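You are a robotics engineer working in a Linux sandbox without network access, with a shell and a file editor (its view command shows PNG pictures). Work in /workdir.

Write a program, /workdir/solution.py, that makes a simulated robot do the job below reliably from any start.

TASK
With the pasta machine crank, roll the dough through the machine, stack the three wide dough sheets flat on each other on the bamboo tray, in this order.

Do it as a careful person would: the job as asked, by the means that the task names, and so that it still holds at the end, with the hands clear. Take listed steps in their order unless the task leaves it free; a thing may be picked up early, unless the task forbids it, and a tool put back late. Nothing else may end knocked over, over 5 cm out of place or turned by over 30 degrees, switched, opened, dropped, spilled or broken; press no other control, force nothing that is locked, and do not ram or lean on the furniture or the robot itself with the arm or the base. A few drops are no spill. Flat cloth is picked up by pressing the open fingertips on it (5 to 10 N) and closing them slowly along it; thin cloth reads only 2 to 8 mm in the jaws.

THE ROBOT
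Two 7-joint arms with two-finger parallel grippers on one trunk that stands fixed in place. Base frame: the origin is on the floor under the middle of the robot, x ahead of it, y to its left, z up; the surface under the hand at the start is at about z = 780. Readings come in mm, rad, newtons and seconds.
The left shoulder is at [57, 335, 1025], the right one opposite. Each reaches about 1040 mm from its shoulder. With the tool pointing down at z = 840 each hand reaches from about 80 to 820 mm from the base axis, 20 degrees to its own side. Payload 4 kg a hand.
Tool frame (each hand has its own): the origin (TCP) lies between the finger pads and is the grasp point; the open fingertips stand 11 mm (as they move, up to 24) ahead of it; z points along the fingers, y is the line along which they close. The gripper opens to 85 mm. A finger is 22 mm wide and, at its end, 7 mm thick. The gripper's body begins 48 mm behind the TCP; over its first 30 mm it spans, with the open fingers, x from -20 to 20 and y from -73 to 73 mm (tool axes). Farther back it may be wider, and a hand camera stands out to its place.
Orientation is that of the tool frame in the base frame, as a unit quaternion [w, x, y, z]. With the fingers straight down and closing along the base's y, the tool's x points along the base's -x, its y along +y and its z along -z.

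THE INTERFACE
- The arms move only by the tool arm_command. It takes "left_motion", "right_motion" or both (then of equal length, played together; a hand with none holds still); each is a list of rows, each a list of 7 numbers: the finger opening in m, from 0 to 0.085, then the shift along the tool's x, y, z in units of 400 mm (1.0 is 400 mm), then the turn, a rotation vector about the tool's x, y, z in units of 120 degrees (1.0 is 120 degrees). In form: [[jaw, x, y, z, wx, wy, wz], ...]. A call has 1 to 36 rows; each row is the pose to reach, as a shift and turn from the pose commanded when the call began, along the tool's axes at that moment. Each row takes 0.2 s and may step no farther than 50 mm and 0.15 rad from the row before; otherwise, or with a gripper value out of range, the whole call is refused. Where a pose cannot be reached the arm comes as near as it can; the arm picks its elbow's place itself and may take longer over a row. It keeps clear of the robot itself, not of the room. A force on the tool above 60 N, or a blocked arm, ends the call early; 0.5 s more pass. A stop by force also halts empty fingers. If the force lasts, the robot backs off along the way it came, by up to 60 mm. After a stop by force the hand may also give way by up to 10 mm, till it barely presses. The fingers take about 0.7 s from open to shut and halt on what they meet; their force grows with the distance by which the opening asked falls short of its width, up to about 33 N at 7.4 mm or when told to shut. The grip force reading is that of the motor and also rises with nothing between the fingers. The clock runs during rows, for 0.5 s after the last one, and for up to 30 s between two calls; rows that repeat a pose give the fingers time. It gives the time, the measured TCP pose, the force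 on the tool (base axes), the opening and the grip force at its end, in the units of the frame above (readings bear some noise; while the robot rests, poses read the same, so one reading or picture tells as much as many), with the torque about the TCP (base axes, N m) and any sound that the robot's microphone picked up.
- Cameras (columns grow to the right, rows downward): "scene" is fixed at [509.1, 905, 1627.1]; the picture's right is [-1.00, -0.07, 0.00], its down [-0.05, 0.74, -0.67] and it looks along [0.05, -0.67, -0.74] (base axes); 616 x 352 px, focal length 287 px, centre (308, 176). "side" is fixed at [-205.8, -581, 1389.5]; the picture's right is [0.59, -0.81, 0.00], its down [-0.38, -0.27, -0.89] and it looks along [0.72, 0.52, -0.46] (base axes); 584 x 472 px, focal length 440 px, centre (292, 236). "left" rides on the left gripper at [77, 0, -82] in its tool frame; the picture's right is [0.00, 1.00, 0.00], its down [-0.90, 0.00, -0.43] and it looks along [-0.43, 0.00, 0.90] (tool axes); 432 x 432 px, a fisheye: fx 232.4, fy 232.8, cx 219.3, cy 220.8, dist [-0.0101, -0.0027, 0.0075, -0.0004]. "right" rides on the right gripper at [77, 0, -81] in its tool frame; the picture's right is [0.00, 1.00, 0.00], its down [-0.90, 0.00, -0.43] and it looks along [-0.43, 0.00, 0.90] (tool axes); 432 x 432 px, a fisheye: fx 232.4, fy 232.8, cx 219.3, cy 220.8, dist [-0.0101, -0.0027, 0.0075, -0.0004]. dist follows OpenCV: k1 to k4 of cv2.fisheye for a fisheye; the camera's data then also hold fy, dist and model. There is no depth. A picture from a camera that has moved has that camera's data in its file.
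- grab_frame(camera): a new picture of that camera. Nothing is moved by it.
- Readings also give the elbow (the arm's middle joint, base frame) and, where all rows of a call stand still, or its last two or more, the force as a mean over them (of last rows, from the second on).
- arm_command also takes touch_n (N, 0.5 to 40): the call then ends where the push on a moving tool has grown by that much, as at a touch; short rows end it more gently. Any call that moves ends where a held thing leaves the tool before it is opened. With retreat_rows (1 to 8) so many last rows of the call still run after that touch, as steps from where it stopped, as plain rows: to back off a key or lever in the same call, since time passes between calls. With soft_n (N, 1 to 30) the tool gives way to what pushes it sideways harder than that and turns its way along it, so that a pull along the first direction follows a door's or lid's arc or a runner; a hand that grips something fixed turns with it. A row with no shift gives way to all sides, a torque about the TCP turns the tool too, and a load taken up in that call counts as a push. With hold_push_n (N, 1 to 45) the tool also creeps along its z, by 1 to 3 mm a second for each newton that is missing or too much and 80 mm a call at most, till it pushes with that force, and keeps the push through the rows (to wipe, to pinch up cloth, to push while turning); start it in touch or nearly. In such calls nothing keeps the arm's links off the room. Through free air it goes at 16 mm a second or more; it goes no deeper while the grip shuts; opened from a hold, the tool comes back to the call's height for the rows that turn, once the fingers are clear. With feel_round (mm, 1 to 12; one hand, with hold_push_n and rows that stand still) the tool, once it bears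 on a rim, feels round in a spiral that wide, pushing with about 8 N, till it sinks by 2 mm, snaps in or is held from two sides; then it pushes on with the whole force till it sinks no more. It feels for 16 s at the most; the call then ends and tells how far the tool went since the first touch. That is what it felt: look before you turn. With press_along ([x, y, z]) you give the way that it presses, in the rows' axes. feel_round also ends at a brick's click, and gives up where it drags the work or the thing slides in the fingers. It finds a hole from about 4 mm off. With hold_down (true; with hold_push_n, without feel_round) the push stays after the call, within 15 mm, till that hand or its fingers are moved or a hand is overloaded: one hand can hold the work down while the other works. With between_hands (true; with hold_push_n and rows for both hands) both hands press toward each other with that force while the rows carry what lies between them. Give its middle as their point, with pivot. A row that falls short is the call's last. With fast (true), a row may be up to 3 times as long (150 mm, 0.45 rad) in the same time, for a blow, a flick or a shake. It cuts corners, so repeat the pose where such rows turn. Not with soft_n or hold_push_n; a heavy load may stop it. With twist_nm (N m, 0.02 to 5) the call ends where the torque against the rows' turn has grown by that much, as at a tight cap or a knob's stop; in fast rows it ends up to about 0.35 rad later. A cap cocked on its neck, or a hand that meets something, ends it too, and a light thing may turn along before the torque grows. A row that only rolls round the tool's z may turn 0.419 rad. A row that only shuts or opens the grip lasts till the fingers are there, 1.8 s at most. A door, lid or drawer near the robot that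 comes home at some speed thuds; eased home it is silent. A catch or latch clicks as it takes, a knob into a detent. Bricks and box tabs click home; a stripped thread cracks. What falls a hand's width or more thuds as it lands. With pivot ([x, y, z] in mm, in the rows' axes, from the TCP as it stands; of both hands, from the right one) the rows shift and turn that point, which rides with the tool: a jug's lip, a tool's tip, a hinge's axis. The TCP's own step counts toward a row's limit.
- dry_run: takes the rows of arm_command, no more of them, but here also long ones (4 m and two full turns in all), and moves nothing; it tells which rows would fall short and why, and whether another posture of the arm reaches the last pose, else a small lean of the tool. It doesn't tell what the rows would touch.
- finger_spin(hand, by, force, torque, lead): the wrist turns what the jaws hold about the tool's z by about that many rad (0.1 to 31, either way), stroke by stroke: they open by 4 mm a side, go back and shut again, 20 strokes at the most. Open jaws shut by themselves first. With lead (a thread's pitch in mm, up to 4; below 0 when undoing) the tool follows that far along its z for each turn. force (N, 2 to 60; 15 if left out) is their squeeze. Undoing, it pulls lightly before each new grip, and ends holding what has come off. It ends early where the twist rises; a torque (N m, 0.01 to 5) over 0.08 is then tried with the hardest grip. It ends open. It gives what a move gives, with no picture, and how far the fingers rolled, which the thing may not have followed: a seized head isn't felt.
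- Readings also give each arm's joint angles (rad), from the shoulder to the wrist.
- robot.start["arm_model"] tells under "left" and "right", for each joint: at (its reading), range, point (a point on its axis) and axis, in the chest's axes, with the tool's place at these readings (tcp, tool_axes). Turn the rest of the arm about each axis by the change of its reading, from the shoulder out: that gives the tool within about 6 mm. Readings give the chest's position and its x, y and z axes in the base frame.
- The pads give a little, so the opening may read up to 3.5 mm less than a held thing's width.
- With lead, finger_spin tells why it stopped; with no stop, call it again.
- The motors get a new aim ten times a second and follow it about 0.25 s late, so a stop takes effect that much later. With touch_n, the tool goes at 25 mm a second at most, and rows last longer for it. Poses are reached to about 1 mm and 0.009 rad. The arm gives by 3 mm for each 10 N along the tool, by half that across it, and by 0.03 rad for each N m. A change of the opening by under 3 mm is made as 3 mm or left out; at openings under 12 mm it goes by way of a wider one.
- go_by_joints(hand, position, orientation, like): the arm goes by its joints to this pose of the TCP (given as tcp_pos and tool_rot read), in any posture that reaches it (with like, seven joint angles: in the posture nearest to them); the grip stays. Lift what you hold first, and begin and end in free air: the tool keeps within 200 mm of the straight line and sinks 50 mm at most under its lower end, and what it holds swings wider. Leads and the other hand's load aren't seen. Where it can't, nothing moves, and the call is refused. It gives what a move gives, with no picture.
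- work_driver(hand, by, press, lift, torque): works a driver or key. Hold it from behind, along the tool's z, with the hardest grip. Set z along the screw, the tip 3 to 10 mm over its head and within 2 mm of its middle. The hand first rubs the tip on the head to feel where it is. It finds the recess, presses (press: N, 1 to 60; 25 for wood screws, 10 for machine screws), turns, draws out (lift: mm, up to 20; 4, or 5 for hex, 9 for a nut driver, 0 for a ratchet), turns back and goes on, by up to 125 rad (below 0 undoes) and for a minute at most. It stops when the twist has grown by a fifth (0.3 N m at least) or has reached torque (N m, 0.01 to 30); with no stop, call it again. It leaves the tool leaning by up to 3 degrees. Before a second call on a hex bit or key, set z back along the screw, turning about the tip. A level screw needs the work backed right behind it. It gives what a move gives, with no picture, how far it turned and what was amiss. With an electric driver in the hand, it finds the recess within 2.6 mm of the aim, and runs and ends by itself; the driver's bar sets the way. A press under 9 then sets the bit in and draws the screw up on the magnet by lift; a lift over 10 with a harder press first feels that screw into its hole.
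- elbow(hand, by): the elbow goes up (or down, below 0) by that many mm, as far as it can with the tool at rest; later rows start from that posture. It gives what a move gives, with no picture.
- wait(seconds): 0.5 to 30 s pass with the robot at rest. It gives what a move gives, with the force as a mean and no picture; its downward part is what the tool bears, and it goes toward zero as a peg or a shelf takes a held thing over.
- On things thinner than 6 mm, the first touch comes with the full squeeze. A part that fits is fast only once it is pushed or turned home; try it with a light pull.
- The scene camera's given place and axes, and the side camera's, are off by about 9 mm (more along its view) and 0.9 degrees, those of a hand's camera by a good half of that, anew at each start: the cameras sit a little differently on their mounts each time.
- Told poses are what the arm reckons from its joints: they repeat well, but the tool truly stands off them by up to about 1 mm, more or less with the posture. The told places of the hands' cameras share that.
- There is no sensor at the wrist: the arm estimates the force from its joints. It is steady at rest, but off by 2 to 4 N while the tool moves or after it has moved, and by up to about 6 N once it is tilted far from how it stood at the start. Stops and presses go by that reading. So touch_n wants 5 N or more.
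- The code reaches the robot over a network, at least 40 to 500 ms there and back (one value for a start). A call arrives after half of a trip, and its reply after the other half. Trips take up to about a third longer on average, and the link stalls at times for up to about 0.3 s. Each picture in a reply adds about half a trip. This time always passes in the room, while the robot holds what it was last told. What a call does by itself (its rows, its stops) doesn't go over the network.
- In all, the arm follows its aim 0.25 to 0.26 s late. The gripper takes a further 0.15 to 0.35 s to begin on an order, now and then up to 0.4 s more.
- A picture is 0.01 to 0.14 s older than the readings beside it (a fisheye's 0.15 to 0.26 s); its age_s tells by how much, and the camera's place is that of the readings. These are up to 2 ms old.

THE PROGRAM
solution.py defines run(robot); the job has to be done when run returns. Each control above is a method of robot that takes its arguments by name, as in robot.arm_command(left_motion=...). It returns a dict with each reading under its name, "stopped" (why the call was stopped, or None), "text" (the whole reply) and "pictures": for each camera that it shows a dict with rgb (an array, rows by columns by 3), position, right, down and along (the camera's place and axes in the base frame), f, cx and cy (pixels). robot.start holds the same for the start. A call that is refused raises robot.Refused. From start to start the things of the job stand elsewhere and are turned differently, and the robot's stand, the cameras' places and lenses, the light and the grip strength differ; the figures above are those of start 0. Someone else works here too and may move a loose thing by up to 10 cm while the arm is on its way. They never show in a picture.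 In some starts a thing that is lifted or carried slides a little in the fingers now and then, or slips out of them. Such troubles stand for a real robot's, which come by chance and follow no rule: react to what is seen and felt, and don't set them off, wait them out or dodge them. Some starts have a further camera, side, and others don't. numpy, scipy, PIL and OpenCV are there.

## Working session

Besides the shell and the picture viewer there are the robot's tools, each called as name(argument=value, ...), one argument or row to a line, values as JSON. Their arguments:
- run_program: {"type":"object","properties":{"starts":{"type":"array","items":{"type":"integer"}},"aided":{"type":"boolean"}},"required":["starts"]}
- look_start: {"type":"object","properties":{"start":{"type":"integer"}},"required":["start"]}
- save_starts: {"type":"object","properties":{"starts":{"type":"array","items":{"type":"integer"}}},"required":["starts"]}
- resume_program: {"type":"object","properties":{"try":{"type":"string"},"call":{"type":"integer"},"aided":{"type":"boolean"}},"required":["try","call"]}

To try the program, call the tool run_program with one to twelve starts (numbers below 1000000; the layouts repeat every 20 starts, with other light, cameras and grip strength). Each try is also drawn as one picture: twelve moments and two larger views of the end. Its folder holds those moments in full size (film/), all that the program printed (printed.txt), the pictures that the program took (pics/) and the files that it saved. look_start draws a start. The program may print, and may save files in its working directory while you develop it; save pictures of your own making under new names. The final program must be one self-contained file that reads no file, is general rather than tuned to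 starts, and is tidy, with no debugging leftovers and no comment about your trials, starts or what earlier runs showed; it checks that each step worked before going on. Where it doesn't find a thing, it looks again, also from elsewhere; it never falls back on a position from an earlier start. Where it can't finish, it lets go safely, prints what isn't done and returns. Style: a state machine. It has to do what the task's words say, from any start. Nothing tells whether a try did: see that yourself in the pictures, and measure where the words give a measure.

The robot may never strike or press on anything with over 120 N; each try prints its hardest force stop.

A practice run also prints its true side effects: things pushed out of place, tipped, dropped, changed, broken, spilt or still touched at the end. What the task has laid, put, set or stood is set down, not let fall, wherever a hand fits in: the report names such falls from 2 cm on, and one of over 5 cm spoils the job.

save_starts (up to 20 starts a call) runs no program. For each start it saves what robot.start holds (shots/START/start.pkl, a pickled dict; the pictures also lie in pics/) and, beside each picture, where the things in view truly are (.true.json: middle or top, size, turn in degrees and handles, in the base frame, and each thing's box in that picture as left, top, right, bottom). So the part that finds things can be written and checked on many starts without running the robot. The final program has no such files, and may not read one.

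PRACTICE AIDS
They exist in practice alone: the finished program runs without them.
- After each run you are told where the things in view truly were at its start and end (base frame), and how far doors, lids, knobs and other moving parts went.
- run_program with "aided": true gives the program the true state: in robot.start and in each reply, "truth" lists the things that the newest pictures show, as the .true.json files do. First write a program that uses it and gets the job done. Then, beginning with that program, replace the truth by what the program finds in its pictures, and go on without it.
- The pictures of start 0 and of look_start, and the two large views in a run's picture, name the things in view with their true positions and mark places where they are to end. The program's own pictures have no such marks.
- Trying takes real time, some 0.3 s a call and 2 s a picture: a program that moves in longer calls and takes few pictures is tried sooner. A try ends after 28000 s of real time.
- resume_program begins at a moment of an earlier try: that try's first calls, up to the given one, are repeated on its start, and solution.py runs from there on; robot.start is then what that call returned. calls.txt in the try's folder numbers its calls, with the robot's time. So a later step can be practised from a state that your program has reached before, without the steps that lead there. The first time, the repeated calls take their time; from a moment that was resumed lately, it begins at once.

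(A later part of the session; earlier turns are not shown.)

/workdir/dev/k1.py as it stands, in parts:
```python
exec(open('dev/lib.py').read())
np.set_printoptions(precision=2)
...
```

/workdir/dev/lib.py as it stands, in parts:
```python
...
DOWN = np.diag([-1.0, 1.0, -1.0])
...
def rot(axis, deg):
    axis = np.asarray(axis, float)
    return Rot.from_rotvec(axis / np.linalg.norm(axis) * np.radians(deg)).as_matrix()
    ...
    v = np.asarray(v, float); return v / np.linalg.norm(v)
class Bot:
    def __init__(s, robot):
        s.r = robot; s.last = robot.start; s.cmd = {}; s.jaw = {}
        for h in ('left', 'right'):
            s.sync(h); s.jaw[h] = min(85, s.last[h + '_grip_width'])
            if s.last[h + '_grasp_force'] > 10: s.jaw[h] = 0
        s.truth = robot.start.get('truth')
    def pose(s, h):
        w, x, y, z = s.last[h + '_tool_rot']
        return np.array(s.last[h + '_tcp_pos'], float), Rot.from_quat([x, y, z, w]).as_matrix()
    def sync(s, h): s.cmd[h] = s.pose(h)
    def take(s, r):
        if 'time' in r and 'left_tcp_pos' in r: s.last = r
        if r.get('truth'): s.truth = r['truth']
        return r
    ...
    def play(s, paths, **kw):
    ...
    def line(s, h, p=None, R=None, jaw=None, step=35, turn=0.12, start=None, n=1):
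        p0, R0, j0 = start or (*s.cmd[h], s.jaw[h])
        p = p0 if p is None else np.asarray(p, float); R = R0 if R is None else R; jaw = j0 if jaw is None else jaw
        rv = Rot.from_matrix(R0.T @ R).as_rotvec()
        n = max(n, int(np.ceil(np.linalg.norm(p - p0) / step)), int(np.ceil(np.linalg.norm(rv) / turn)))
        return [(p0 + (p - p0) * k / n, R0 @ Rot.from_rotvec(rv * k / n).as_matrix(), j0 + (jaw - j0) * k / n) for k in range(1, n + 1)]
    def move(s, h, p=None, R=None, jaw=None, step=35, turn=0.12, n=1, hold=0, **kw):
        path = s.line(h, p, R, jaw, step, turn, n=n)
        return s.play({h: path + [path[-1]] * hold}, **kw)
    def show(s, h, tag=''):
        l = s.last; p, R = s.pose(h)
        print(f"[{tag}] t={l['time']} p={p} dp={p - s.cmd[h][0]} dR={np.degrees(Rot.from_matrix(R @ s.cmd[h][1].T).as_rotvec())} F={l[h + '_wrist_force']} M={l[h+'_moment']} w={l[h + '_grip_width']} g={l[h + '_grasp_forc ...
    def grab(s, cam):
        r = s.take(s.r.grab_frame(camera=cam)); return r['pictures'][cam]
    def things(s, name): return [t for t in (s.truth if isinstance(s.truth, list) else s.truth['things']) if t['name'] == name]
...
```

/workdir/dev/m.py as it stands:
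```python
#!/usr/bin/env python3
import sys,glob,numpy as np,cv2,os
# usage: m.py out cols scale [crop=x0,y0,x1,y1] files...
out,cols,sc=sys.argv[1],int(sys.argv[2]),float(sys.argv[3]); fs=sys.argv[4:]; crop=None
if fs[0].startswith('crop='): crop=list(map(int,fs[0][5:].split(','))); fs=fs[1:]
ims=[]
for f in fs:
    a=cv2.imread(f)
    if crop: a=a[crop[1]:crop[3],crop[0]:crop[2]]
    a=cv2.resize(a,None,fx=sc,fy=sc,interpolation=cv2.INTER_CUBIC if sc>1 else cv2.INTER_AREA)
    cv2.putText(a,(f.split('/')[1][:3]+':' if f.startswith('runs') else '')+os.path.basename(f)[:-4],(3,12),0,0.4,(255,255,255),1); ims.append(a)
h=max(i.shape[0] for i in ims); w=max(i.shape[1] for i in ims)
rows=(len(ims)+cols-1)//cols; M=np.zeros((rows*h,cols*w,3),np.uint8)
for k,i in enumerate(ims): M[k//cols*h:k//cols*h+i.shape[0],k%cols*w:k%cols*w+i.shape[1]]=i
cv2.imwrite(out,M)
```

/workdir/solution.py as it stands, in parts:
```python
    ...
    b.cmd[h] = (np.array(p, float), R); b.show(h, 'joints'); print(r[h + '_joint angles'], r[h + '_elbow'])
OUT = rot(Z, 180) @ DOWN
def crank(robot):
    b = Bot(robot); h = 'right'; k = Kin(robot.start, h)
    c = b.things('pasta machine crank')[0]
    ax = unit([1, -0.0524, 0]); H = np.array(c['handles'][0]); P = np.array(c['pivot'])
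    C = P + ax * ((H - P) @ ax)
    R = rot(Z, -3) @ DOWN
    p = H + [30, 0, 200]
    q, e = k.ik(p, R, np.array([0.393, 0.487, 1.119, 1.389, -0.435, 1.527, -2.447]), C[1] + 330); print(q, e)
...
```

run_program(
  starts=[5,1],
  aided=true,
)

```text
start 5: the program ran to its end; ended at 125 s after 62 calls; force stops 0; side effects: none; picture: runs/005_start5/film.png
truly, at the start (base frame, mm): pasta machine crank middle [503.0, -595.0, 871.0], turned to -0.0 degrees (shut 0.0, open 360.0); flattened dough piece middle [532.0, -647.0, 901.0]; dough sheet middle [804.0, -376.0, 782.0]; dough sheet middle [740.0, -386.0, 782.0]; dough sheet middle [676.0, -385.0, 782.0]; bamboo tray middle [678.0, 338.0, 796.0], turned -87.0 degrees; plain roller middle [566.0, -648.0, 880.0], turned to -0.0 degrees (shut 0.0, open 360.0); purple spatula middle [522.0, -396.0, 784.0], turned -151.0 degrees; left wide noodle roller middle [563.0, -700.0, 887.0], turned to 0.0 degrees (shut 0.0, open 360.0); thickness dial middle [668.0, -636.0, 880.0], turned to 45.0 degrees (shut 0.0, open 270.0); right wide noodle roller middle [562.0, -717.0, 887.0], turned to 0.0 degrees (shut 0.0, open 360.0); left fine noodle roller middle [561.0, -735.0, 887.0], turned to 0.0 degrees (shut 0.0, open 360.0); dough lump middle [616.0, -26.0, 827.0]; floury dough bowl middle [608.0, -42.0, 827.0], turned -90.0 degrees; right fine noodle roller middle [560.0, -752.0, 887.0], turned to 0.0 degrees (shut 0.0, open 360.0); baking powder lid middle [750.0, -685.0, 884.0], turned 100.0 degrees
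truly, at the end (base frame, mm): pasta machine crank middle [502.0, -613.0, 858.0], turned to 660.4 degrees (shut 0.0, open 360.0); flattened dough piece middle [541.0, -561.0, 789.0]; dough sheet middle [804.0, -376.0, 782.0]; dough sheet middle [740.0, -386.0, 782.0]; dough sheet middle [676.0, -385.0, 782.0]; bamboo tray middle [678.0, 338.0, 796.0], turned -87.0 degrees; purple spatula middle [522.0, -396.0, 784.0], turned -151.0 degrees; plain roller middle [566.0, -648.0, 880.0], turned to 660.4 degrees (shut 0.0, open 360.0); thickness dial middle [668.0, -636.0, 880.0], turned to 45.0 degrees (shut 0.0, open 270.0); left wide noodle roller middle [563.0, -700.0, 887.0], turned to 0.0 degrees (shut 0.0, open 360.0); right wide noodle roller middle [562.0, -717.0, 887.0], turned to 0.0 degrees (shut 0.0, open 360.0); left fine noodle roller middle [561.0, -735.0, 887.0], turned to 0.0 degrees (shut 0.0, open 360.0); baking powder tub middle [750.0, -685.0, 835.0], turned 100.0 degrees; baking powder lid middle [750.0, -685.0, 884.0], turned 100.0 degrees; dough lump middle [616.0, -26.0, 827.0]; right fine noodle roller middle [560.0, -752.0, 887.0], turned to 0.0 degrees (shut 0.0, open 360.0)
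truly, parts that move: pasta machine crank turns from 0 (shut) to 360 (open) degrees: -0 at the start, -0 to 660.4 on the way, 660.4 at the end; plain roller turns from 0 (shut) to 360 (open) degrees: -0 at the start, -0 to 660.4 on the way, 660.4 at the end; left wide noodle roller turns from 0 (shut) to 360 (open) degrees: 0 at the start, 0 to 0 on the way, 0 at the end; thickness dial turns from 0 (shut) to 270 (open) degrees: 45 at the start, 44.9 to 45 on the way, 45 at the end; right wide noodle roller turns from 0 (shut) to 360 (open) degrees: 0 at the start, 0 to 0 on the way, 0 at the end; left fine noodle roller turns from 0 (shut) to 360 (open) degrees: 0 at the start, 0 to 0 on the way, 0 at the end; right fine noodle roller turns from 0 (shut) to 360 (open) degrees: 0 at the start, 0 to 0 on the way, 0 at the end
 800.0}
[q15] t=81.8 p=[ 338.6 -615.4  963.2] dp=[0.1 2.  1.2] dR=[ 0.3 -0.1  0.2] F=[-0.2, 4.9, 4.6] M=[0.05, -0.02, 0.0] w=22.0 g=39.4 stop=None 
[-0.318, 0.513, 0.895, 1.663, -0.492, 1.381, -1.85] [258.1, -403.2, 1388.9]
[q16] t=86.4 p=[ 336.7 -655.2  946.5] dp=[0.3 1.7 0.7] dR=[ 0.6 -0.2  0.1] F=[0.0, 5.5, 2.8] M=[-0.07, 0.01, 0.22] w=22.0 g=39.2 stop=None 
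[-0.445, 0.595, 0.843, 1.58, -0.524, 1.396, -1.792] [272.8, -440.0, 1371.0]
[q17] t=91.3 p=[ 335.1 -682.4  913.4] dp=[0.1 0.7 1.4] dR=[ 0.3 -0.2  0.1] F=[-1.4, 2.1, 3.9] M=[-0.12, -0.24, -0.04] w=22.0 g=39.5 stop=None 
[-0.525, 0.668, 0.789, 1.555, -0.552, 1.342, -1.751] [285.0, -469.3, 1351.8]
     {'name': 'pasta machine crank', 'centre': [501.0, -636.0, 889.0], 'handles': [[335.0, -683.0, 914.0]], 'axis': [1.0, -0.05, 0.0], 'pivot': [567.0, -619.0, 880.0], 'now': 538.6}
     {'name': 'flattened dough piece', 'centre': [541.0, -561.0, 789.0], 'corners': [[586.0, -521.0, 782.0], [510.0, -509.0, 786.0], [496.0, -598.0, 798.0], [570.0, -607.0, 795.0]], 'top_z': 800.0}
[q18] t=96.5 p=[ 334.3 -689.3  870.7] dp=[-0.4 -0.4  1.1] dR=[0.5 0.  0.2] F=[-4.1, -2.2, 1.7] M=[0.19, -0.31, 0.17] w=22.0 g=39.4 stop=None 
[-0.569, 0.733, 0.735, 1.585, -0.581, 1.257, -1.717] [295.9, -488.9, 1334.9]
[q19] t=101.5 p=[ 335.6 -674.9  830.2] dp=[ 0.  -2.1  0.2] dR=[ 0.2 -0.1  0.2] F=[0.6, -4.2, 0.0] M=[0.04, 0.37, 0.1] w=22.0 g=39.6 stop=None 
[-0.564, 0.764, 0.691, 1.674, -0.618, 1.133, -1.691] [305.1, -492.8, 1325.8]
[q20] t=106.7 p=[ 337.  -639.5  803.4] dp=[-0.3 -0.5 -0.4] dR=[0.2 0.1 0.1] F=[-2.8, -0.5, 1.4] M=[-0.21, -0.62, 0.11] w=22.0 g=39.3 stop=None 
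[-0.52, 0.763, 0.658, 1.792, -0.654, 1.018, -1.682] [311.0, -482.0, 1326.1]
     {'name': 'pasta machine crank', 'centre': [502.0, -624.0, 859.0], 'handles': [[338.0, -639.0, 803.0]], 'axis': [1.0, -0.05, 0.0], 'pivot': [567.0, -619.0, 880.0], 'now': 630.3}
     {'name': 'flattened dough piece', 'centre': [541.0, -561.0, 789.0], 'corners': [[586.0, -521.0, 782.0], [510.0, -509.0, 786.0], [496.0, -598.0, 798.0], [570.0, -607.0, 795.0]], 'top_z': 800.0}
[q21] t=111.9 p=[ 339.3 -596.8  798.4] dp=[-0.3 -0.1  0.4] dR=[-0.2  0.2  0.1] F=[-1.1, 1.3, 0.6] M=[-0.38, 0.08, -0.13] w=22.0 g=39.5 stop=None 
[-0.438, 0.721, 0.653, 1.913, -0.681, 0.934, -1.698] [311.1, -454.9, 1338.0]
     {'name': 'flattened dough piece', 'centre': [541.0, -561.0, 789.0], 'corners': [[586.0, -521.0, 782.0], [510.0, -509.0, 786.0], [496.0, -598.0, 798.0], [570.0, -607.0, 795.0]], 'top_z': 800.0}

start 1: the program ran to its end; ended at 179 s after 69 calls; force stops 0; side effects: dough sheet is still touched; picture: runs/005_start1/film.png
truly, at the start (base frame, mm): pasta machine crank middle [503.0, -495.0, 871.0], turned to -0.0 degrees (shut 0.0, open 360.0); flattened dough piece middle [532.0, -547.0, 901.0]; dough sheet middle [804.0, -276.0, 782.0]; dough sheet middle [740.0, -286.0, 782.0]; dough sheet middle [676.0, -285.0, 782.0]; bamboo tray middle [636.0, 440.0, 796.0], turned -83.0 degrees; dough lump middle [616.0, 74.0, 827.0]; floury dough bowl middle [608.0, 58.0, 827.0], turned -90.0 degrees; purple spatula middle [522.0, -296.0, 784.0], turned -151.0 degrees; dough ball middle [797.0, 105.0, 797.0]; plain roller middle [566.0, -548.0, 880.0], turned to -0.0 degrees (shut 0.0, open 360.0); dough ball middle [811.0, 57.0, 797.0]
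truly, at the end (base frame, mm): pasta machine crank middle [503.0, -495.0, 871.0], turned to -0.0 degrees (shut 0.0, open 360.0); flattened dough piece middle [532.0, -547.0, 901.0]; dough sheet middle [804.0, -276.0, 781.0]; dough sheet middle [740.0, -285.0, 782.0]; dough sheet middle [516.0, -279.0, 833.0]; bamboo tray middle [636.0, 440.0, 796.0], turned -83.0 degrees; purple spatula middle [522.0, -296.0, 784.0], turned -150.0 degrees; floury dough bowl middle [608.0, 58.0, 827.0], turned -90.0 degrees; rested dough strip middle [765.0, 390.0, 791.0], its own corners [[675.0, 394.0, 790.0], [680.0, 364.0, 791.0], [855.0, 387.0, 791.0], [851.0, 418.0, 791.0]], 100% lying open; dough lump middle [616.0, 74.0, 827.0]; rested dough strip middle [772.0, 429.0, 791.0], its own corners [[692.0, 435.0, 790.0], [695.0, 409.0, 791.0], [852.0, 424.0, 791.0], [849.0, 451.0, 791.0]], 100% lying open
truly, parts that move: pasta machine crank turns from 0 (shut) to 360 (open) degrees: -0 at the start, -0 to -0 on the way, -0 at the end; plain roller turns from 0 (shut) to 360 (open) degrees: -0 at the start, -0 to -0 on the way, -0 at the end; thickness dial turns from 0 (shut) to 270 (open) degrees: 45 at the start, 45 to 45 on the way, 45 at the end; right wide noodle roller turns from 0 (shut) to 360 (open) degrees: 0 at the start, 0 to 0 on the way, 0 at the end; left fine noodle roller turns from 0 (shut) to 360 (open) degrees: 0 at the start, 0 to 0 on the way, 0 at the end
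: 783.0}
     {'name': 'dough sheet', 'centre': [740.0, -285.0, 781.0], 'corners': [[766.0, -372.0, 781.0], [767.0, -177.0, 780.0], [720.0, -180.0, 781.0], [708.0, -372.0, 781.0]], 'top_z': 783.0}
     {'name': 'dough sheet', 'centre': [681.0, -279.0, 784.0], 'corners': [[830.0, -182.0, 787.0], [780.0, -158.0, 790.0], [596.0, -317.0, 787.0], [646.0, -389.0, 782.0]], 'top_z': 802.0}
[lift] t=154.0 p=[ 797.  -302.9  982. ] dp=[0. 0. 0.] dR=[0. 0. 0.] F=[0.0, 0.0, 0.1] M=[0.07, 0.08, -0.24] w=58.8 g=0.1 stop=None right hand out of reach, approached as far as the arm can: row 8 (row 8: joint 4 at its end (1 is at the shoulder); short by 15.0 mm and 0.0 rad)
     {'name': 'dough sheet', 'centre': [804.0, -276.0, 781.0], 'corners': [[832.0, -367.0, 782.0], [827.0, -169.0, 781.0], [778.0, -184.0, 781.0], [774.0, -359.0, 782.0]], 'top_z': 783.0}
     {'name': 'dough sheet', 'centre': [740.0, -285.0, 782.0], 'corners': [[766.0, -372.0, 781.0], [767.0, -178.0, 782.0], [720.0, -180.0, 781.0], [708.0, -372.0, 781.0]], 'top_z': 783.0}
     {'name': 'dough sheet', 'centre': [681.0, -317.0, 844.0], 'corners': [[826.0, -305.0, 984.0], [815.0, -279.0, 991.0], [600.0, -296.0, 807.0], [643.0, -388.0, 781.0]], 'top_z': 995.0}
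[carried] t=160.7 p=[ 259.7 -170.3 1024. ] dp=[-0.3 -0.3 -1. ] dR=[-0.2 -0.1  0. ] F=[0.7, 0.2, 1.4] M=[-0.11, 0.02, -0.18] w=57.7 g=0.0 stop=None 
     {'name': 'dough sheet', 'centre': [804.0, -276.0, 781.0], 'corners': [[832.0, -367.0, 782.0], [827.0, -169.0, 781.0], [778.0, -184.0, 781.0], [774.0, -359.0, 782.0]], 'top_z': 783.0}
     {'name': 'dough sheet', 'centre': [740.0, -285.0, 782.0], 'corners': [[766.0, -372.0, 781.0], [767.0, -178.0, 782.0], [720.0, -180.0, 781.0], [708.0, -372.0, 781.0]], 'top_z': 783.0}
     {'name': 'dough sheet', 'centre': [516.0, -281.0, 836.0], 'corners': [[692.0, -341.0, 781.0], [242.0, -148.0, 976.0], [220.0, -170.0, 967.0], [660.0, -385.0, 782.0]], 'top_z': 982.0}
     {'name': 'dough sheet', 'centre': [804.0, -276.0, 781.0], 'corners': [[832.0, -367.0, 782.0], [827.0, -169.0, 781.0], [778.0, -184.0, 781.0], [774.0, -359.0, 782.0]], 'top_z': 783.0}
     {'name': 'dough sheet', 'centre': [740.0, -285.0, 782.0], 'corners': [[766.0, -372.0, 781.0], [767.0, -178.0, 782.0], [720.0, -180.0, 781.0], [708.0, -372.0, 781.0]], 'top_z': 783.0}
     {'name': 'dough sheet', 'centre': [516.0, -255.0, 803.0], 'corners': [[692.0, -341.0, 781.0], [243.0, -59.0, 861.0], [219.0, -78.0, 842.0], [646.0, -389.0, 782.0]], 'top_z': 864.0}
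```

```bash
cd /workdir; grep -E "flatt|now" runs/005_start5/printed.txt | sed "s/.*'now'/now/; s/.*piece', //" | cut -c1-200 | head -12; grep "^\[q" runs/005_start5/printed.txt | sed 's/.*F=/F=/; s/M=.*//' | tr '\n' ' '; echo; grep -v -E "\[(804|740).0, -2" runs/005_start1/printed.txt | sed "s/.*sheet', //; s/\.0//g" | cut -c1-190 | head -24; dev/m.py dev/a.png 4 0.9 $(ls runs/005_start1/pics/*right.png | grep -v 000_) $(ls runs/005_start5/pics/*right.png | grep -v 000_)
```

```text
now: 89.2}
'centre': [532.0, -635.0, 893.0], 'corners': [[570.0, -630.0, 892.0], [495.0, -627.0, 891.0], [497.0, -643.0, 913.0], [569.0, -643.0, 905.0]], 'top_z': 918.0}
now: 178.5}
'centre': [533.0, -633.0, 877.0], 'corners': [[570.0, -630.0, 892.0], [495.0, -626.0, 891.0], [496.0, -634.0, 901.0], [569.0, -640.0, 896.0]], 'top_z': 909.0}
now: 270.0}
'centre': [533.0, -631.0, 857.0], 'corners': [[572.0, -632.0, 848.0], [494.0, -627.0, 820.0], [496.0, -634.0, 890.0], [573.0, -634.0, 848.0]], 'top_z': 900.0}
now: 360.1}
'centre': [534.0, -625.0, 840.0], 'corners': [[574.0, -612.0, 801.0], [500.0, -603.0, 799.0], [495.0, -631.0, 871.0], [571.0, -634.0, 873.0]], 'top_z': 890.0}
now: 449.2}
'centre': [541.0, -561.0, 789.0], 'corners': [[586.0, -521.0, 782.0], [510.0, -509.0, 786.0], [496.0, -598.0, 798.0], [570.0, -607.0, 795.0]], 'top_z': 800.0}
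now: 538.6}
'centre': [541.0, -561.0, 789.0], 'corners': [[586.0, -521.0, 782.0], [510.0, -509.0, 786.0], [496.0, -598.0, 798.0], [570.0, -607.0, 795.0]], 'top_z': 800.0}
F=[-4.5, 1.0, -1.5]  F=[-0.8, 5.6, 0.4]  F=[-0.3, 4.6, 1.7]  F=[2.0, 5.7, 3.4]  F=[-0.9, 3.0, 3.4]  F=[-3.2, 2.3, 3.6]  F=[-0.8, -0.5, 1.8]  F=[-0.9, -4.3, 0.9]  F=[-3.1, -2.7, 1.2]  F=[1.9, 0.4, -0.1]  F=[-0.9, 2.3, 1.5]  F=[1.0, 1.2, -2.8]  F=[0.2, -1.3, -2.3]  F=[-1.3, 3.1, 1.0]  F=[-2.4, 4.6, 3.4]  F=[-0.2, 4.9, 4.6]  F=[0.0, 5.5, 2.8]  F=[-1.4, 2.1, 3.9]  F=[-4.1, -2.2, 1.7]  F=[0.6, -4.2, 0.0]  F=[-2.8, -0.5, 1.4]  F=[-1.1, 1.3, 0.6]  
[touch] t=14.8 p=[ 676.5 -193.7  806.2] dp=[0. 0. 0.] dR=[0. 0. 0.] F=[-0.3, 0.5, 1.9] M=[-0.16, 0.2, -0.2] w=24.4 g=0 stop=stopped in row 9 (right hand): the force on the tool changed by as
[pinch] t=19.2 p=[ 676.6 -194.2  805.2] dp=[0. 0. 0.] dR=[0. 0. 0.] F=[0.1, -1.2, 7.1] M=[-06, 0.1, -06] w=0 g=23.7 stop=None 
'centre': [676, -283, 782], 'corners': [[700, -176, 782], [648, -182, 787], [636, -373, 782], [702, -380, 781]], 'top_z': 789}
[lift] t=25.2 p=[ 677.4 -333.7 1025. ] dp=[ 0.8  0.5 -0.2] dR=[-0.1  0.2  0.1] F=[0, -0.3, 0] M=[02, 07, -0.14] w=0 g=22.4 stop=None 
'centre': [677, -348, 876], 'corners': [[697, -316, 1004], [653, -320, 1003], [638, -374, 789], [701, -386, 784]], 'top_z': 1011}
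[carried] t=29 p=[ 430.  -170.4 1025.6] dp=[ 0.  -0.4  0.6] dR=[0.1 0.3 0.3] F=[0.2, -1.5, -0.5] M=[06, -07, -0.12] w=0 g=24.1 stop=None 
'centre': [582, -287, 820], 'corners': [[698, -352, 781], [450, -151, 958], [408, -155, 959], [644, -390, 782]], 'top_z': 962}
'centre': [585, -260, 797], 'corners': [[698, -352, 781], [444, -58, 853], [407, -69, 854], [644, -390, 782]], 'top_z': 861}
[touch] t=50.5 p=[ 743.6 -195.5  805.7] dp=[0. 0. 0.] dR=[0. 0. 0.] F=[0, -0.5, 2.3] M=[02, 03, -0.22] w=40 g=4.3 stop=stopped in row 9 (right hand): the force on the tool changed by as much
[pinch] t=81.5 p=[ 743.5 -195.5  803. ] dp=[0. 0. 0.] dR=[0. 0. 0.] F=[-0.3, 0.2, 5.8] M=[-0.15, -01, -0.16] w=40.3 g=4.8 stop=None 
'centre': [671, -284, 784], 'corners': [[780, -194, 783], [722, -176, 797], [606, -313, 782], [665, -387, 783]], 'top_z': 798}
[lift] t=88.4 p=[ 742.5 -306.4  985.8] dp=[0. 0. 0.] dR=[0. 0. 0.] F=[-0.5, -1.1, 0.5] M=[06, -06, -03] w=0 g=22.8 stop=None right hand out of reach, approached as far as the arm can: row 6 
'centre': [673, -325, 841], 'corners': [[775, -311, 965], [760, -280, 968], [607, -304, 812], [643, -390, 782]], 'top_z': 972}
[carried] t=93.9 p=[ 344.5 -171.3 1024.9] dp=[-0.5 -1.3 -0.1] dR=[-0.1 -0.   0. ] F=[-0.7, -1, 0.4] M=[09, -0.16, -0.21] w=0 g=22.6 stop=None 
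'centre': [541, -282, 828], 'corners': [[692, -341, 781], [326, -148, 958], [322, -179, 937], [646, -389, 782]], 'top_z': 962}
'centre': [542, -256, 802], 'corners': [[692, -341, 781], [326, -57, 859], [318, -80, 839], [646, -389, 782]], 'top_z': 865}
[touch] t=117 p=[ 796.  -181.7  794. ] dp=[-0.1  0.3  0.1] dR=[-0.3  0.3  0.3] F=[-0.4, -0.3, 0.4] M=[-0.16, -01, -0.18] w=60.8 g=0.2 stop=None 
[pinch] t=147.9 p=[ 799.8 -181.2  785.5] dp=[0. 0. 0.] dR=[0. 0. 0.] F=[-1.8, -0.5, 6.7] M=[-05, 0, -0.21] w=61.3 g=0.1 stop=None 
'centre': [681, -279, 784], 'corners': [[830, -182, 787], [780, -158, 790], [596, -317, 787], [646, -389, 782]], 'top_z': 802}
[lift] t=154 p=[ 797.  -302.9  982. ] dp=[0. 0. 0.] dR=[0. 0. 0.] F=[0, 0, 0.1] M=[07, 08, -0.24] w=58.8 g=0.1 stop=None right hand out of reach, approached as far as the arm can: row 8 (row
'centre': [681, -317, 844], 'corners': [[826, -305, 984], [815, -279, 991], [600, -296, 807], [643, -388, 781]], 'top_z': 995}
[carried] t=160.7 p=[ 259.7 -170.3 1024. ] dp=[-0.3 -0.3 -1. ] dR=[-0.2 -0.1  0. ] F=[0.7, 0.2, 1.4] M=[-0.11, 02, -0.18] w=57.7 g=0 stop=None 
'centre': [516, -281, 836], 'corners': [[692, -341, 781], [242, -148, 976], [220, -170, 967], [660, -385, 782]], 'top_z': 982}
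'centre': [516, -255, 803], 'corners': [[692, -341, 781], [243, -59, 861], [219, -78, 842], [646, -389, 782]], 'top_z': 864}
```

View /workdir/dev/a.png

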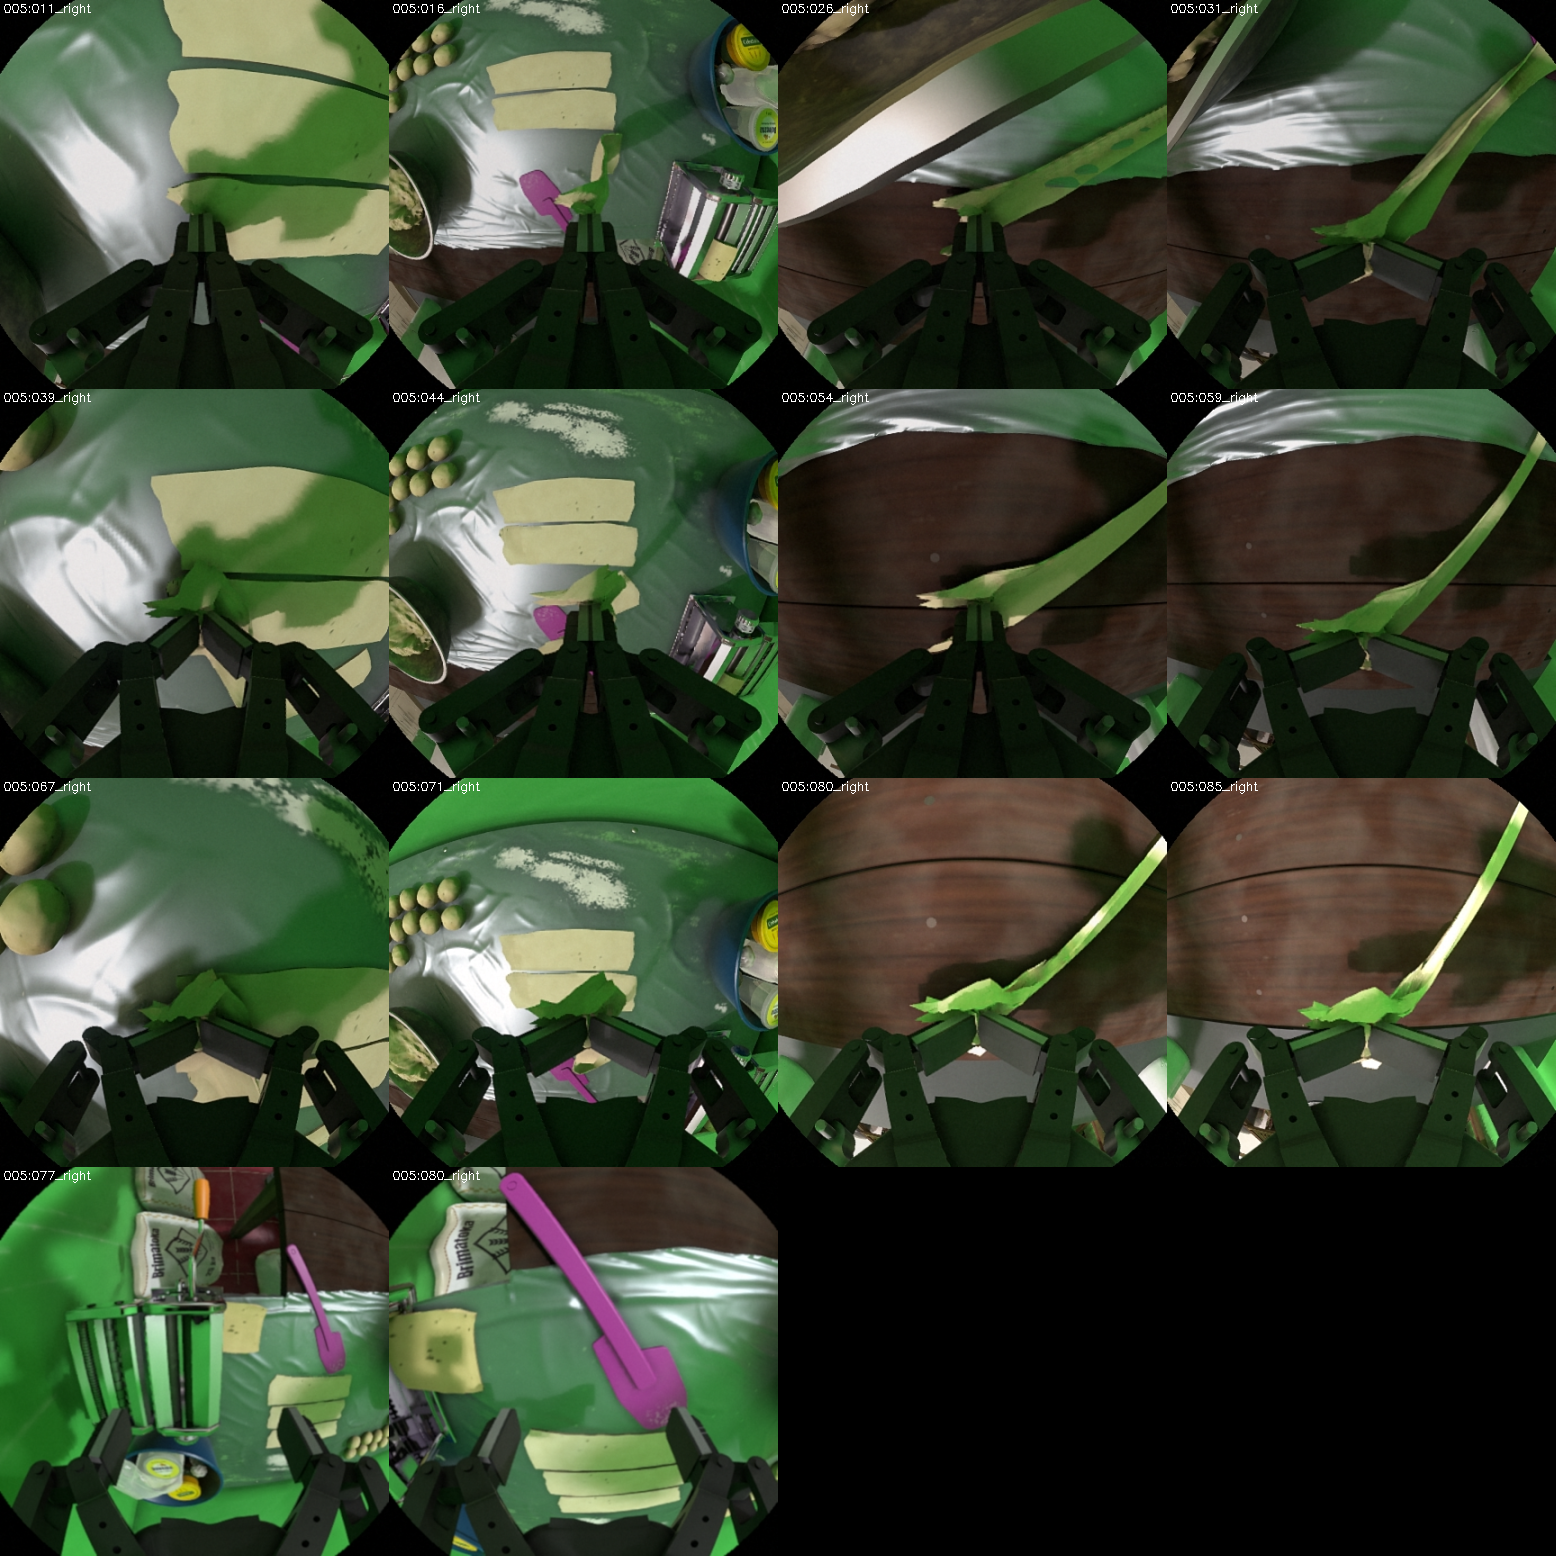

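```bash
cd /workdir; ls -l --time-style=full-iso runs/005_start1/pics/*.png | awk '{print substr($7,1,8),$9}' | sed 's/runs.*pics.//' | tr '\n' ' '; echo;  ls -l --time-style=full-iso runs/005_start5/pics/*.png runs/005_start5/film.png | awk '{print substr($7,1,8),$9}' | sed 's/runs.*pics.//' | tr '\n' ' '; sed -n 1,26p runs/005_start1/calls.txt | tr '\n' ';'; dev/m.py dev/a.png 3 2.4 crop=200,40,420,220 $(ls runs/005_start1/pics/*side.png | grep -v 000_)
```

```text
00:00:00 000_left.png 00:00:00 000_right.png 00:00:00 000_scene.png 00:00:00 000_side.png 00:00:00 011_right.png 00:00:00 016_right.png 00:00:00 017_side.png 00:00:00 021_side.png 00:00:00 026_right.png 00:00:00 031_right.png 00:00:00 039_right.png 00:00:00 044_right.png 00:00:00 045_side.png 00:00:00 049_side.png 00:00:00 054_right.png 00:00:00 059_right.png 00:00:00 067_right.png 00:00:00 071_right.png 00:00:00 072_side.png 00:00:00 076_side.png 00:00:00 080_right.png 00:00:00 085_right.png 
00:00:00 runs/005_start5/film.png 00:00:00 000_left.png 00:00:00 000_right.png 00:00:00 000_scene.png 00:00:00 000_side.png 00:00:00 013_side.png 00:00:00 022_side.png 00:00:00 031_side.png 00:00:00 040_side.png 00:00:00 049_side.png 00:00:00 059_side.png 00:00:00 068_side.png 00:00:00 077_right.png 00:00:00 080_right.png 1 2.6 s arm_command;2 6.0 s arm_command;3 9.3 s arm_command;4 11.1 s arm_command;5 12.3 s arm_command;6 14.8 s arm_command;7 19.2 s arm_command;8 19.2 s grab_frame;9 20.7 s arm_command;10 22.8 s arm_command;11 25.2 s arm_command;12 25.3 s grab_frame;13 25.4 s grab_frame;14 29.0 s arm_command;15 30.7 s arm_command;16 30.8 s grab_frame;17 32.6 s arm_command;18 36.4 s arm_command;19 37.8 s arm_command;20 37.8 s grab_frame;21 39.0 s arm_command;22 40.0 s arm_command;23 41.7 s arm_command;24 41.8 s grab_frame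;25 43.2 s arm_command;26 46.5 s arm_command;
```

View /workdir/dev/a.png

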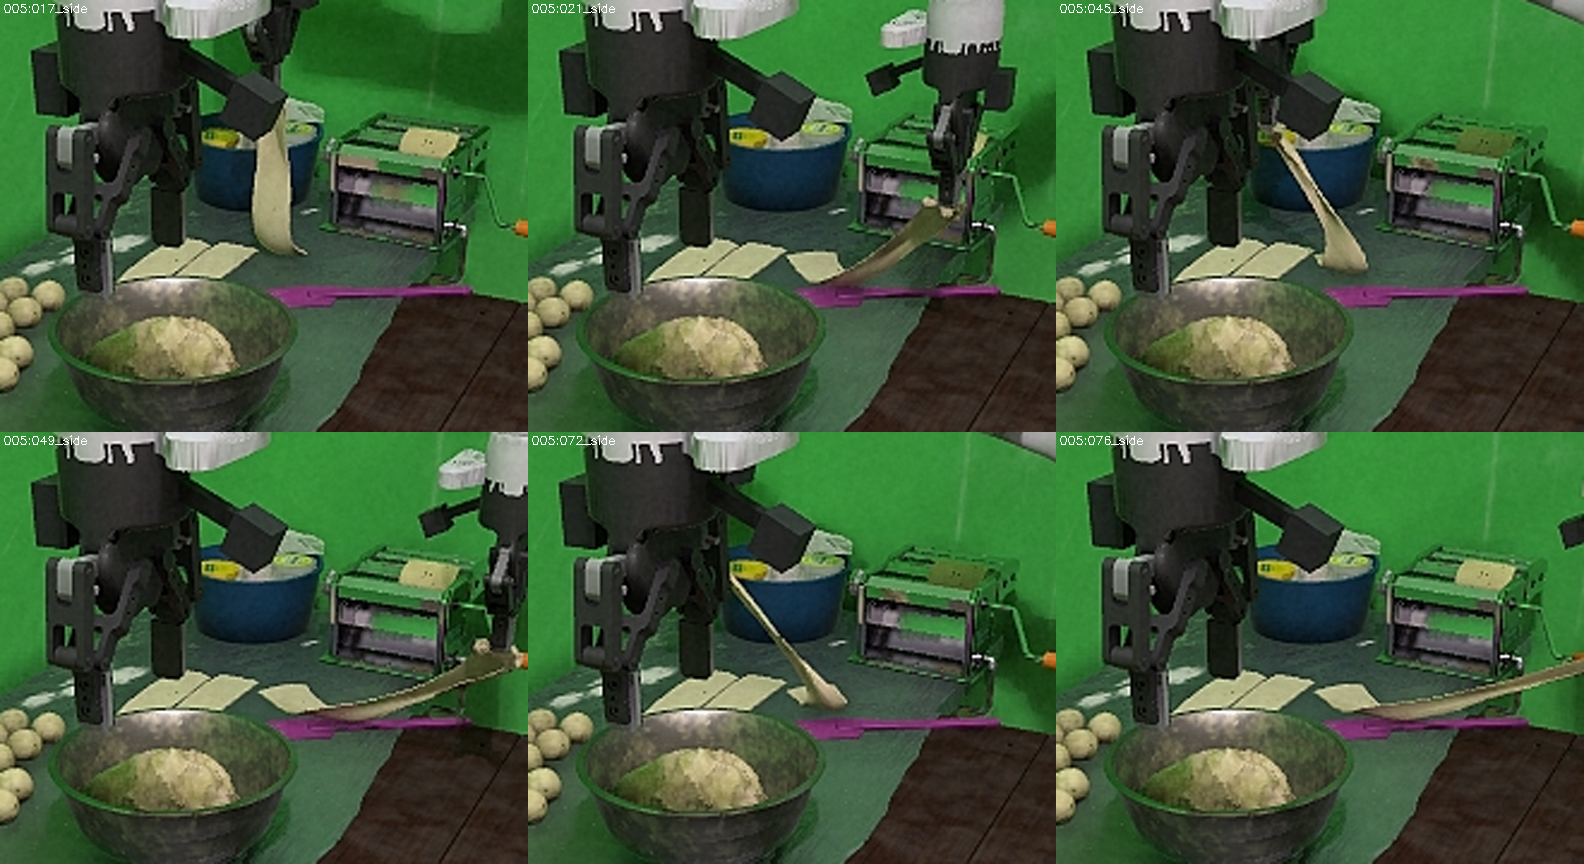

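```bash
cd /workdir; python3 - <<'E'
s=open('dev/lib.py').read()
s=s.replace('''print(f"[{tag}] t={l['time']} p''','''print(f"[{tag}] wall={time.time()-T0:.0f} t={l['time']} p''').replace('class Bot:','T0=time.time()\nclass Bot:')
s=s.replace(''' dR={np.degrees(Rot.from_matrix(R @ s.cmd[h][1].T).as_rotvec())}''','').replace(''' M={l[h+'_moment']}''','').replace(''' stop={l['stopped']}"''','"').replace('[:300])','[:150], flush=True)')
s+='''
OUT = rot(Z, 180) @ DOWN
def sheet(b, near):
    ts = b.things('dough sheet')
    if not ts: print('    none'); return None
    t = min(ts, key=lambda t: min(np.linalg.norm(np.array(c) - near) for c in t['corners']) + 0.5 * np.linalg.norm(np.array(t['centre']) - near))
    print('      c', np.array(t['centre'], int).tolist(), np.array(t['corners'], int).tolist(), 'top', t['top_z']); return t
'''
open('dev/lib.py','w').write(s)
E
cat > dev/e4.py <<'E'
def run(robot):
    b = Bot(robot); h = 'right'
    def st(tag, *cams):
        b.show(h, tag)
        for c in cams: b.grab(c)
        return sheet(b, b.pose(h)[0] - [0, 20, 30])
    b.play({'left': b.line('left', [300, 700, 950]), h: b.line(h, [550, -200, 1000], rot(Z, -90) @ DOWN, turn=.145)})
    p = np.array([676, -200, 782.]); R = OUT; z = R[:, 2]; w = 34
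    b.move(h, p - z * 32, R, w, turn=.145); st('above', h)
    b.move(h, p - z * 12, R, touch_n=5, step=2); st('touch')
    b.move(h, jaw=2.5, n=6, hold=1, hold_push_n=6); st('pinch', h)
    g = b.cmd[h][0]
    b.move(h, g + [0, -10, 30], step=8); b.sync(h); t = st('lift1', h)
    if t['top_z'] < 800: return
    b.move(h, g + [0, -70, 130], step=15); st('lift2'); b.move(h, g + [0, -160, 250], step=15); st('lift3')
    b.move(h, g + [-30, -160, 310], step=15); t = st('lift4', h, 'side')
    if t['top_z'] < 900: return
    b.take(robot.wait(seconds=2)); st('wait')
    b.take(robot.wait(seconds=2)); t = st('wait', 'side')
E
cat dev/lib.py dev/e4.py > solution.py
```

```text
(no output)
```

run_program(
  starts=[1],
  aided=true,
)

```text
start 1: the program ran to its end; ended at 28 s after 16 calls; force stops 0; side effects: dough sheet is still touched; picture: runs/006_start1/film.png
truly, at the start (base frame, mm): pasta machine crank middle [503.0, -495.0, 871.0], turned to -0.0 degrees (shut 0.0, open 360.0); flattened dough piece middle [532.0, -547.0, 901.0]; dough sheet middle [804.0, -276.0, 782.0]; dough sheet middle [740.0, -286.0, 782.0]; dough sheet middle [676.0, -285.0, 782.0]; bamboo tray middle [636.0, 440.0, 796.0], turned -83.0 degrees; dough lump middle [616.0, 74.0, 827.0]; floury dough bowl middle [608.0, 58.0, 827.0], turned -90.0 degrees; purple spatula middle [522.0, -296.0, 784.0], turned -151.0 degrees; dough ball middle [797.0, 105.0, 797.0]; plain roller middle [566.0, -548.0, 880.0], turned to -0.0 degrees (shut 0.0, open 360.0); dough ball middle [811.0, 57.0, 797.0]
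truly, at the end (base frame, mm): pasta machine crank middle [503.0, -495.0, 871.0], turned to -0.0 degrees (shut 0.0, open 360.0); flattened dough piece middle [532.0, -547.0, 901.0]; dough sheet middle [804.0, -276.0, 782.0]; dough sheet middle [740.0, -286.0, 782.0]; dough sheet middle [661.0, -343.0, 860.0]; bamboo tray middle [636.0, 440.0, 796.0], turned -83.0 degrees; thickness dial middle [668.0, -536.0, 880.0], turned to 45.0 degrees (shut 0.0, open 270.0); plain roller middle [566.0, -548.0, 880.0], turned to -0.0 degrees (shut 0.0, open 360.0); baking powder lid middle [750.0, -585.0, 884.0], turned 100.0 degrees; left wide noodle roller middle [563.0, -600.0, 887.0], turned to 0.0 degrees (shut 0.0, open 360.0); right wide noodle roller middle [562.0, -617.0, 887.0], turned to 0.0 degrees (shut 0.0, open 360.0); purple spatula middle [522.0, -296.0, 784.0], turned -151.0 degrees; baking powder tub middle [750.0, -585.0, 835.0], turned 100.0 degrees; dried celery packet middle [771.0, -532.0, 807.0]; pepper packet middle [813.0, -526.0, 820.0]; right fine noodle roller middle [560.0, -652.0, 887.0], turned to 0.0 degrees (shut 0.0, open 360.0)
truly, parts that move: pasta machine crank turns from 0 (shut) to 360 (open) degrees: -0 at the start, -0 to -0 on the way, -0 at the end; plain roller turns from 0 (shut) to 360 (open) degrees: -0 at the start, -0 to -0 on the way, -0 at the end; thickness dial turns from 0 (shut) to 270 (open) degrees: 45 at the start, 45 to 45 on the way, 45 at the end; right wide noodle roller turns from 0 (shut) to 360 (open) degrees: 0 at the start, 0 to 0 on the way, 0 at the end; right fine noodle roller turns from 0 (shut) to 360 (open) degrees: 0 at the start, 0 to 0 on the way, 0 at the end; left wide noodle roller turns from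 0 (shut) to 360 (open) degrees: 0 at the start, 0 to 0 on the way, 0 at the end
[above] wall=7 t=7.9 p=[ 675.9 -199.4  813.9] dp=[-0.1  0.6 -0.1] F=[-1.4, -0.3, 0.3] w=34.4 g=0.1 
      c [676, -285, 782] [[703, -182, 781], [649, -191, 781], [636, -373, 782], [702, -380, 781]] top 783.0
[touch] wall=13 t=10.2 p=[ 676.7 -199.8  805.4] dp=[0. 0. 0.] F=[-0.7, -0.2, 2.0] w=34.4 g=0.4 stopped in row 8 (right hand): the force on the tool changed by as much as was asked; the commanded pose now lies on the row's line, as far along as t
      c [676, -285, 782] [[703, -181, 781], [649, -191, 781], [636, -373, 782], [702, -380, 781]] top 783.0
[pinch] wall=31 t=13.7 p=[ 676.7 -200.5  805.3] dp=[0. 0. 0.] F=[0.7, -1.2, 5.8] w=2.5 g=5.1 
      c [676, -284, 782] [[712, -193, 790], [643, -192, 780], [636, -373, 782], [702, -380, 781]] top 797.0
[lift1] wall=40 t=15.2 p=[ 675.8 -209.6  831.5] dp=[0. 0. 0.] F=[-1.2, -0.9, 1.3] w=2.0 g=4.3 
      c [676, -286, 788] [[712, -203, 815], [642, -201, 805], [636, -373, 782], [702, -380, 781]] top 823.0
[lift2] wall=51 t=17.7 p=[ 676.8 -271.8  935.6] dp=[ 0.1 -1.3  0.3] F=[-0.7, 0.8, 0.5] w=2.0 g=3.9 
      c [676, -308, 833] [[714, -266, 918], [642, -264, 910], [636, -373, 782], [702, -380, 781]] top 929.0
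[lift3] wall=59 t=20.3 p=[ 677.4 -362.5 1053.6] dp=[ 0.7 -2.  -1.7] F=[-0.5, 0.1, -0.4] w=2.0 g=3.6 
      c [678, -361, 892] [[715, -357, 1032], [650, -350, 849], [638, -374, 791], [701, -386, 784]] top 1048.0
[lift4] wall=65 t=21.9 p=[ 647.6 -361.8 1115.2] dp=[ 0.9 -1.3 -0.1] F=[-0.5, -0.3, -0.2] w=2.0 g=3.3 
      c [668, -344, 879] [[706, -344, 797], [648, -313, 820], [616, -360, 1087], [703, -383, 781]] top 1113.0
[wait] wall=76 t=24.7 p=[ 647.8 -361.9 1114.8] dp=[ 1.1 -1.4 -0.5] F=[-0.4, -0.2, -0.2] w=2.0 g=3.5 
      c [663, -341, 865] [[710, -338, 787], [652, -293, 808], [614, -356, 1084], [695, -385, 782]] top 1114.0
[wait] wall=86 t=27.4 p=[ 647.8 -362.  1114.8] dp=[ 1.1 -1.5 -0.5] F=[-0.4, -0.1, -0.2] w=1.7 g=2.8 
      c [661, -343, 860] [[709, -339, 789], [647, -297, 793], [616, -361, 1087], [703, -383, 781]] top 1115.0
```

```bash
cd /workdir; cat runs/006_start1/calls.txt | tr '\n' ';'; dev/m.py dev/b.png 2 3 crop=200,0,420,200 $(ls runs/006_start1/pics/*side.png | grep -v 000_); dev/m.py dev/c.png 4 1.5 crop=110,100,330,320 $(ls runs/006_start1/pics/*right.png | grep -v 000_); cat > dev/v.py <<'E'
#!/usr/bin/env python3
import sys,cv2,numpy as np
ims=[cv2.imread(f) for f in sys.argv[2:]]; w=max(i.shape[1] for i in ims)
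cv2.imwrite(sys.argv[1],np.vstack([np.pad(i,((0,0),(0,w-i.shape[1]),(0,0))) for i in ims]))
E
chmod +x dev/v.py; dev/v.py dev/a.png dev/b.png dev/c.png
```

```text
1 5.0 s arm_command;2 7.9 s arm_command;3 7.9 s grab_frame;4 10.2 s arm_command;5 13.7 s arm_command;6 13.8 s grab_frame;7 15.2 s arm_command;8 15.3 s grab_frame;9 17.7 s arm_command;10 20.3 s arm_command;11 21.9 s arm_command;12 22.0 s grab_frame;13 22.1 s grab_frame;14 24.7 s wait;15 27.4 s wait;16 27.5 s grab_frame;
```

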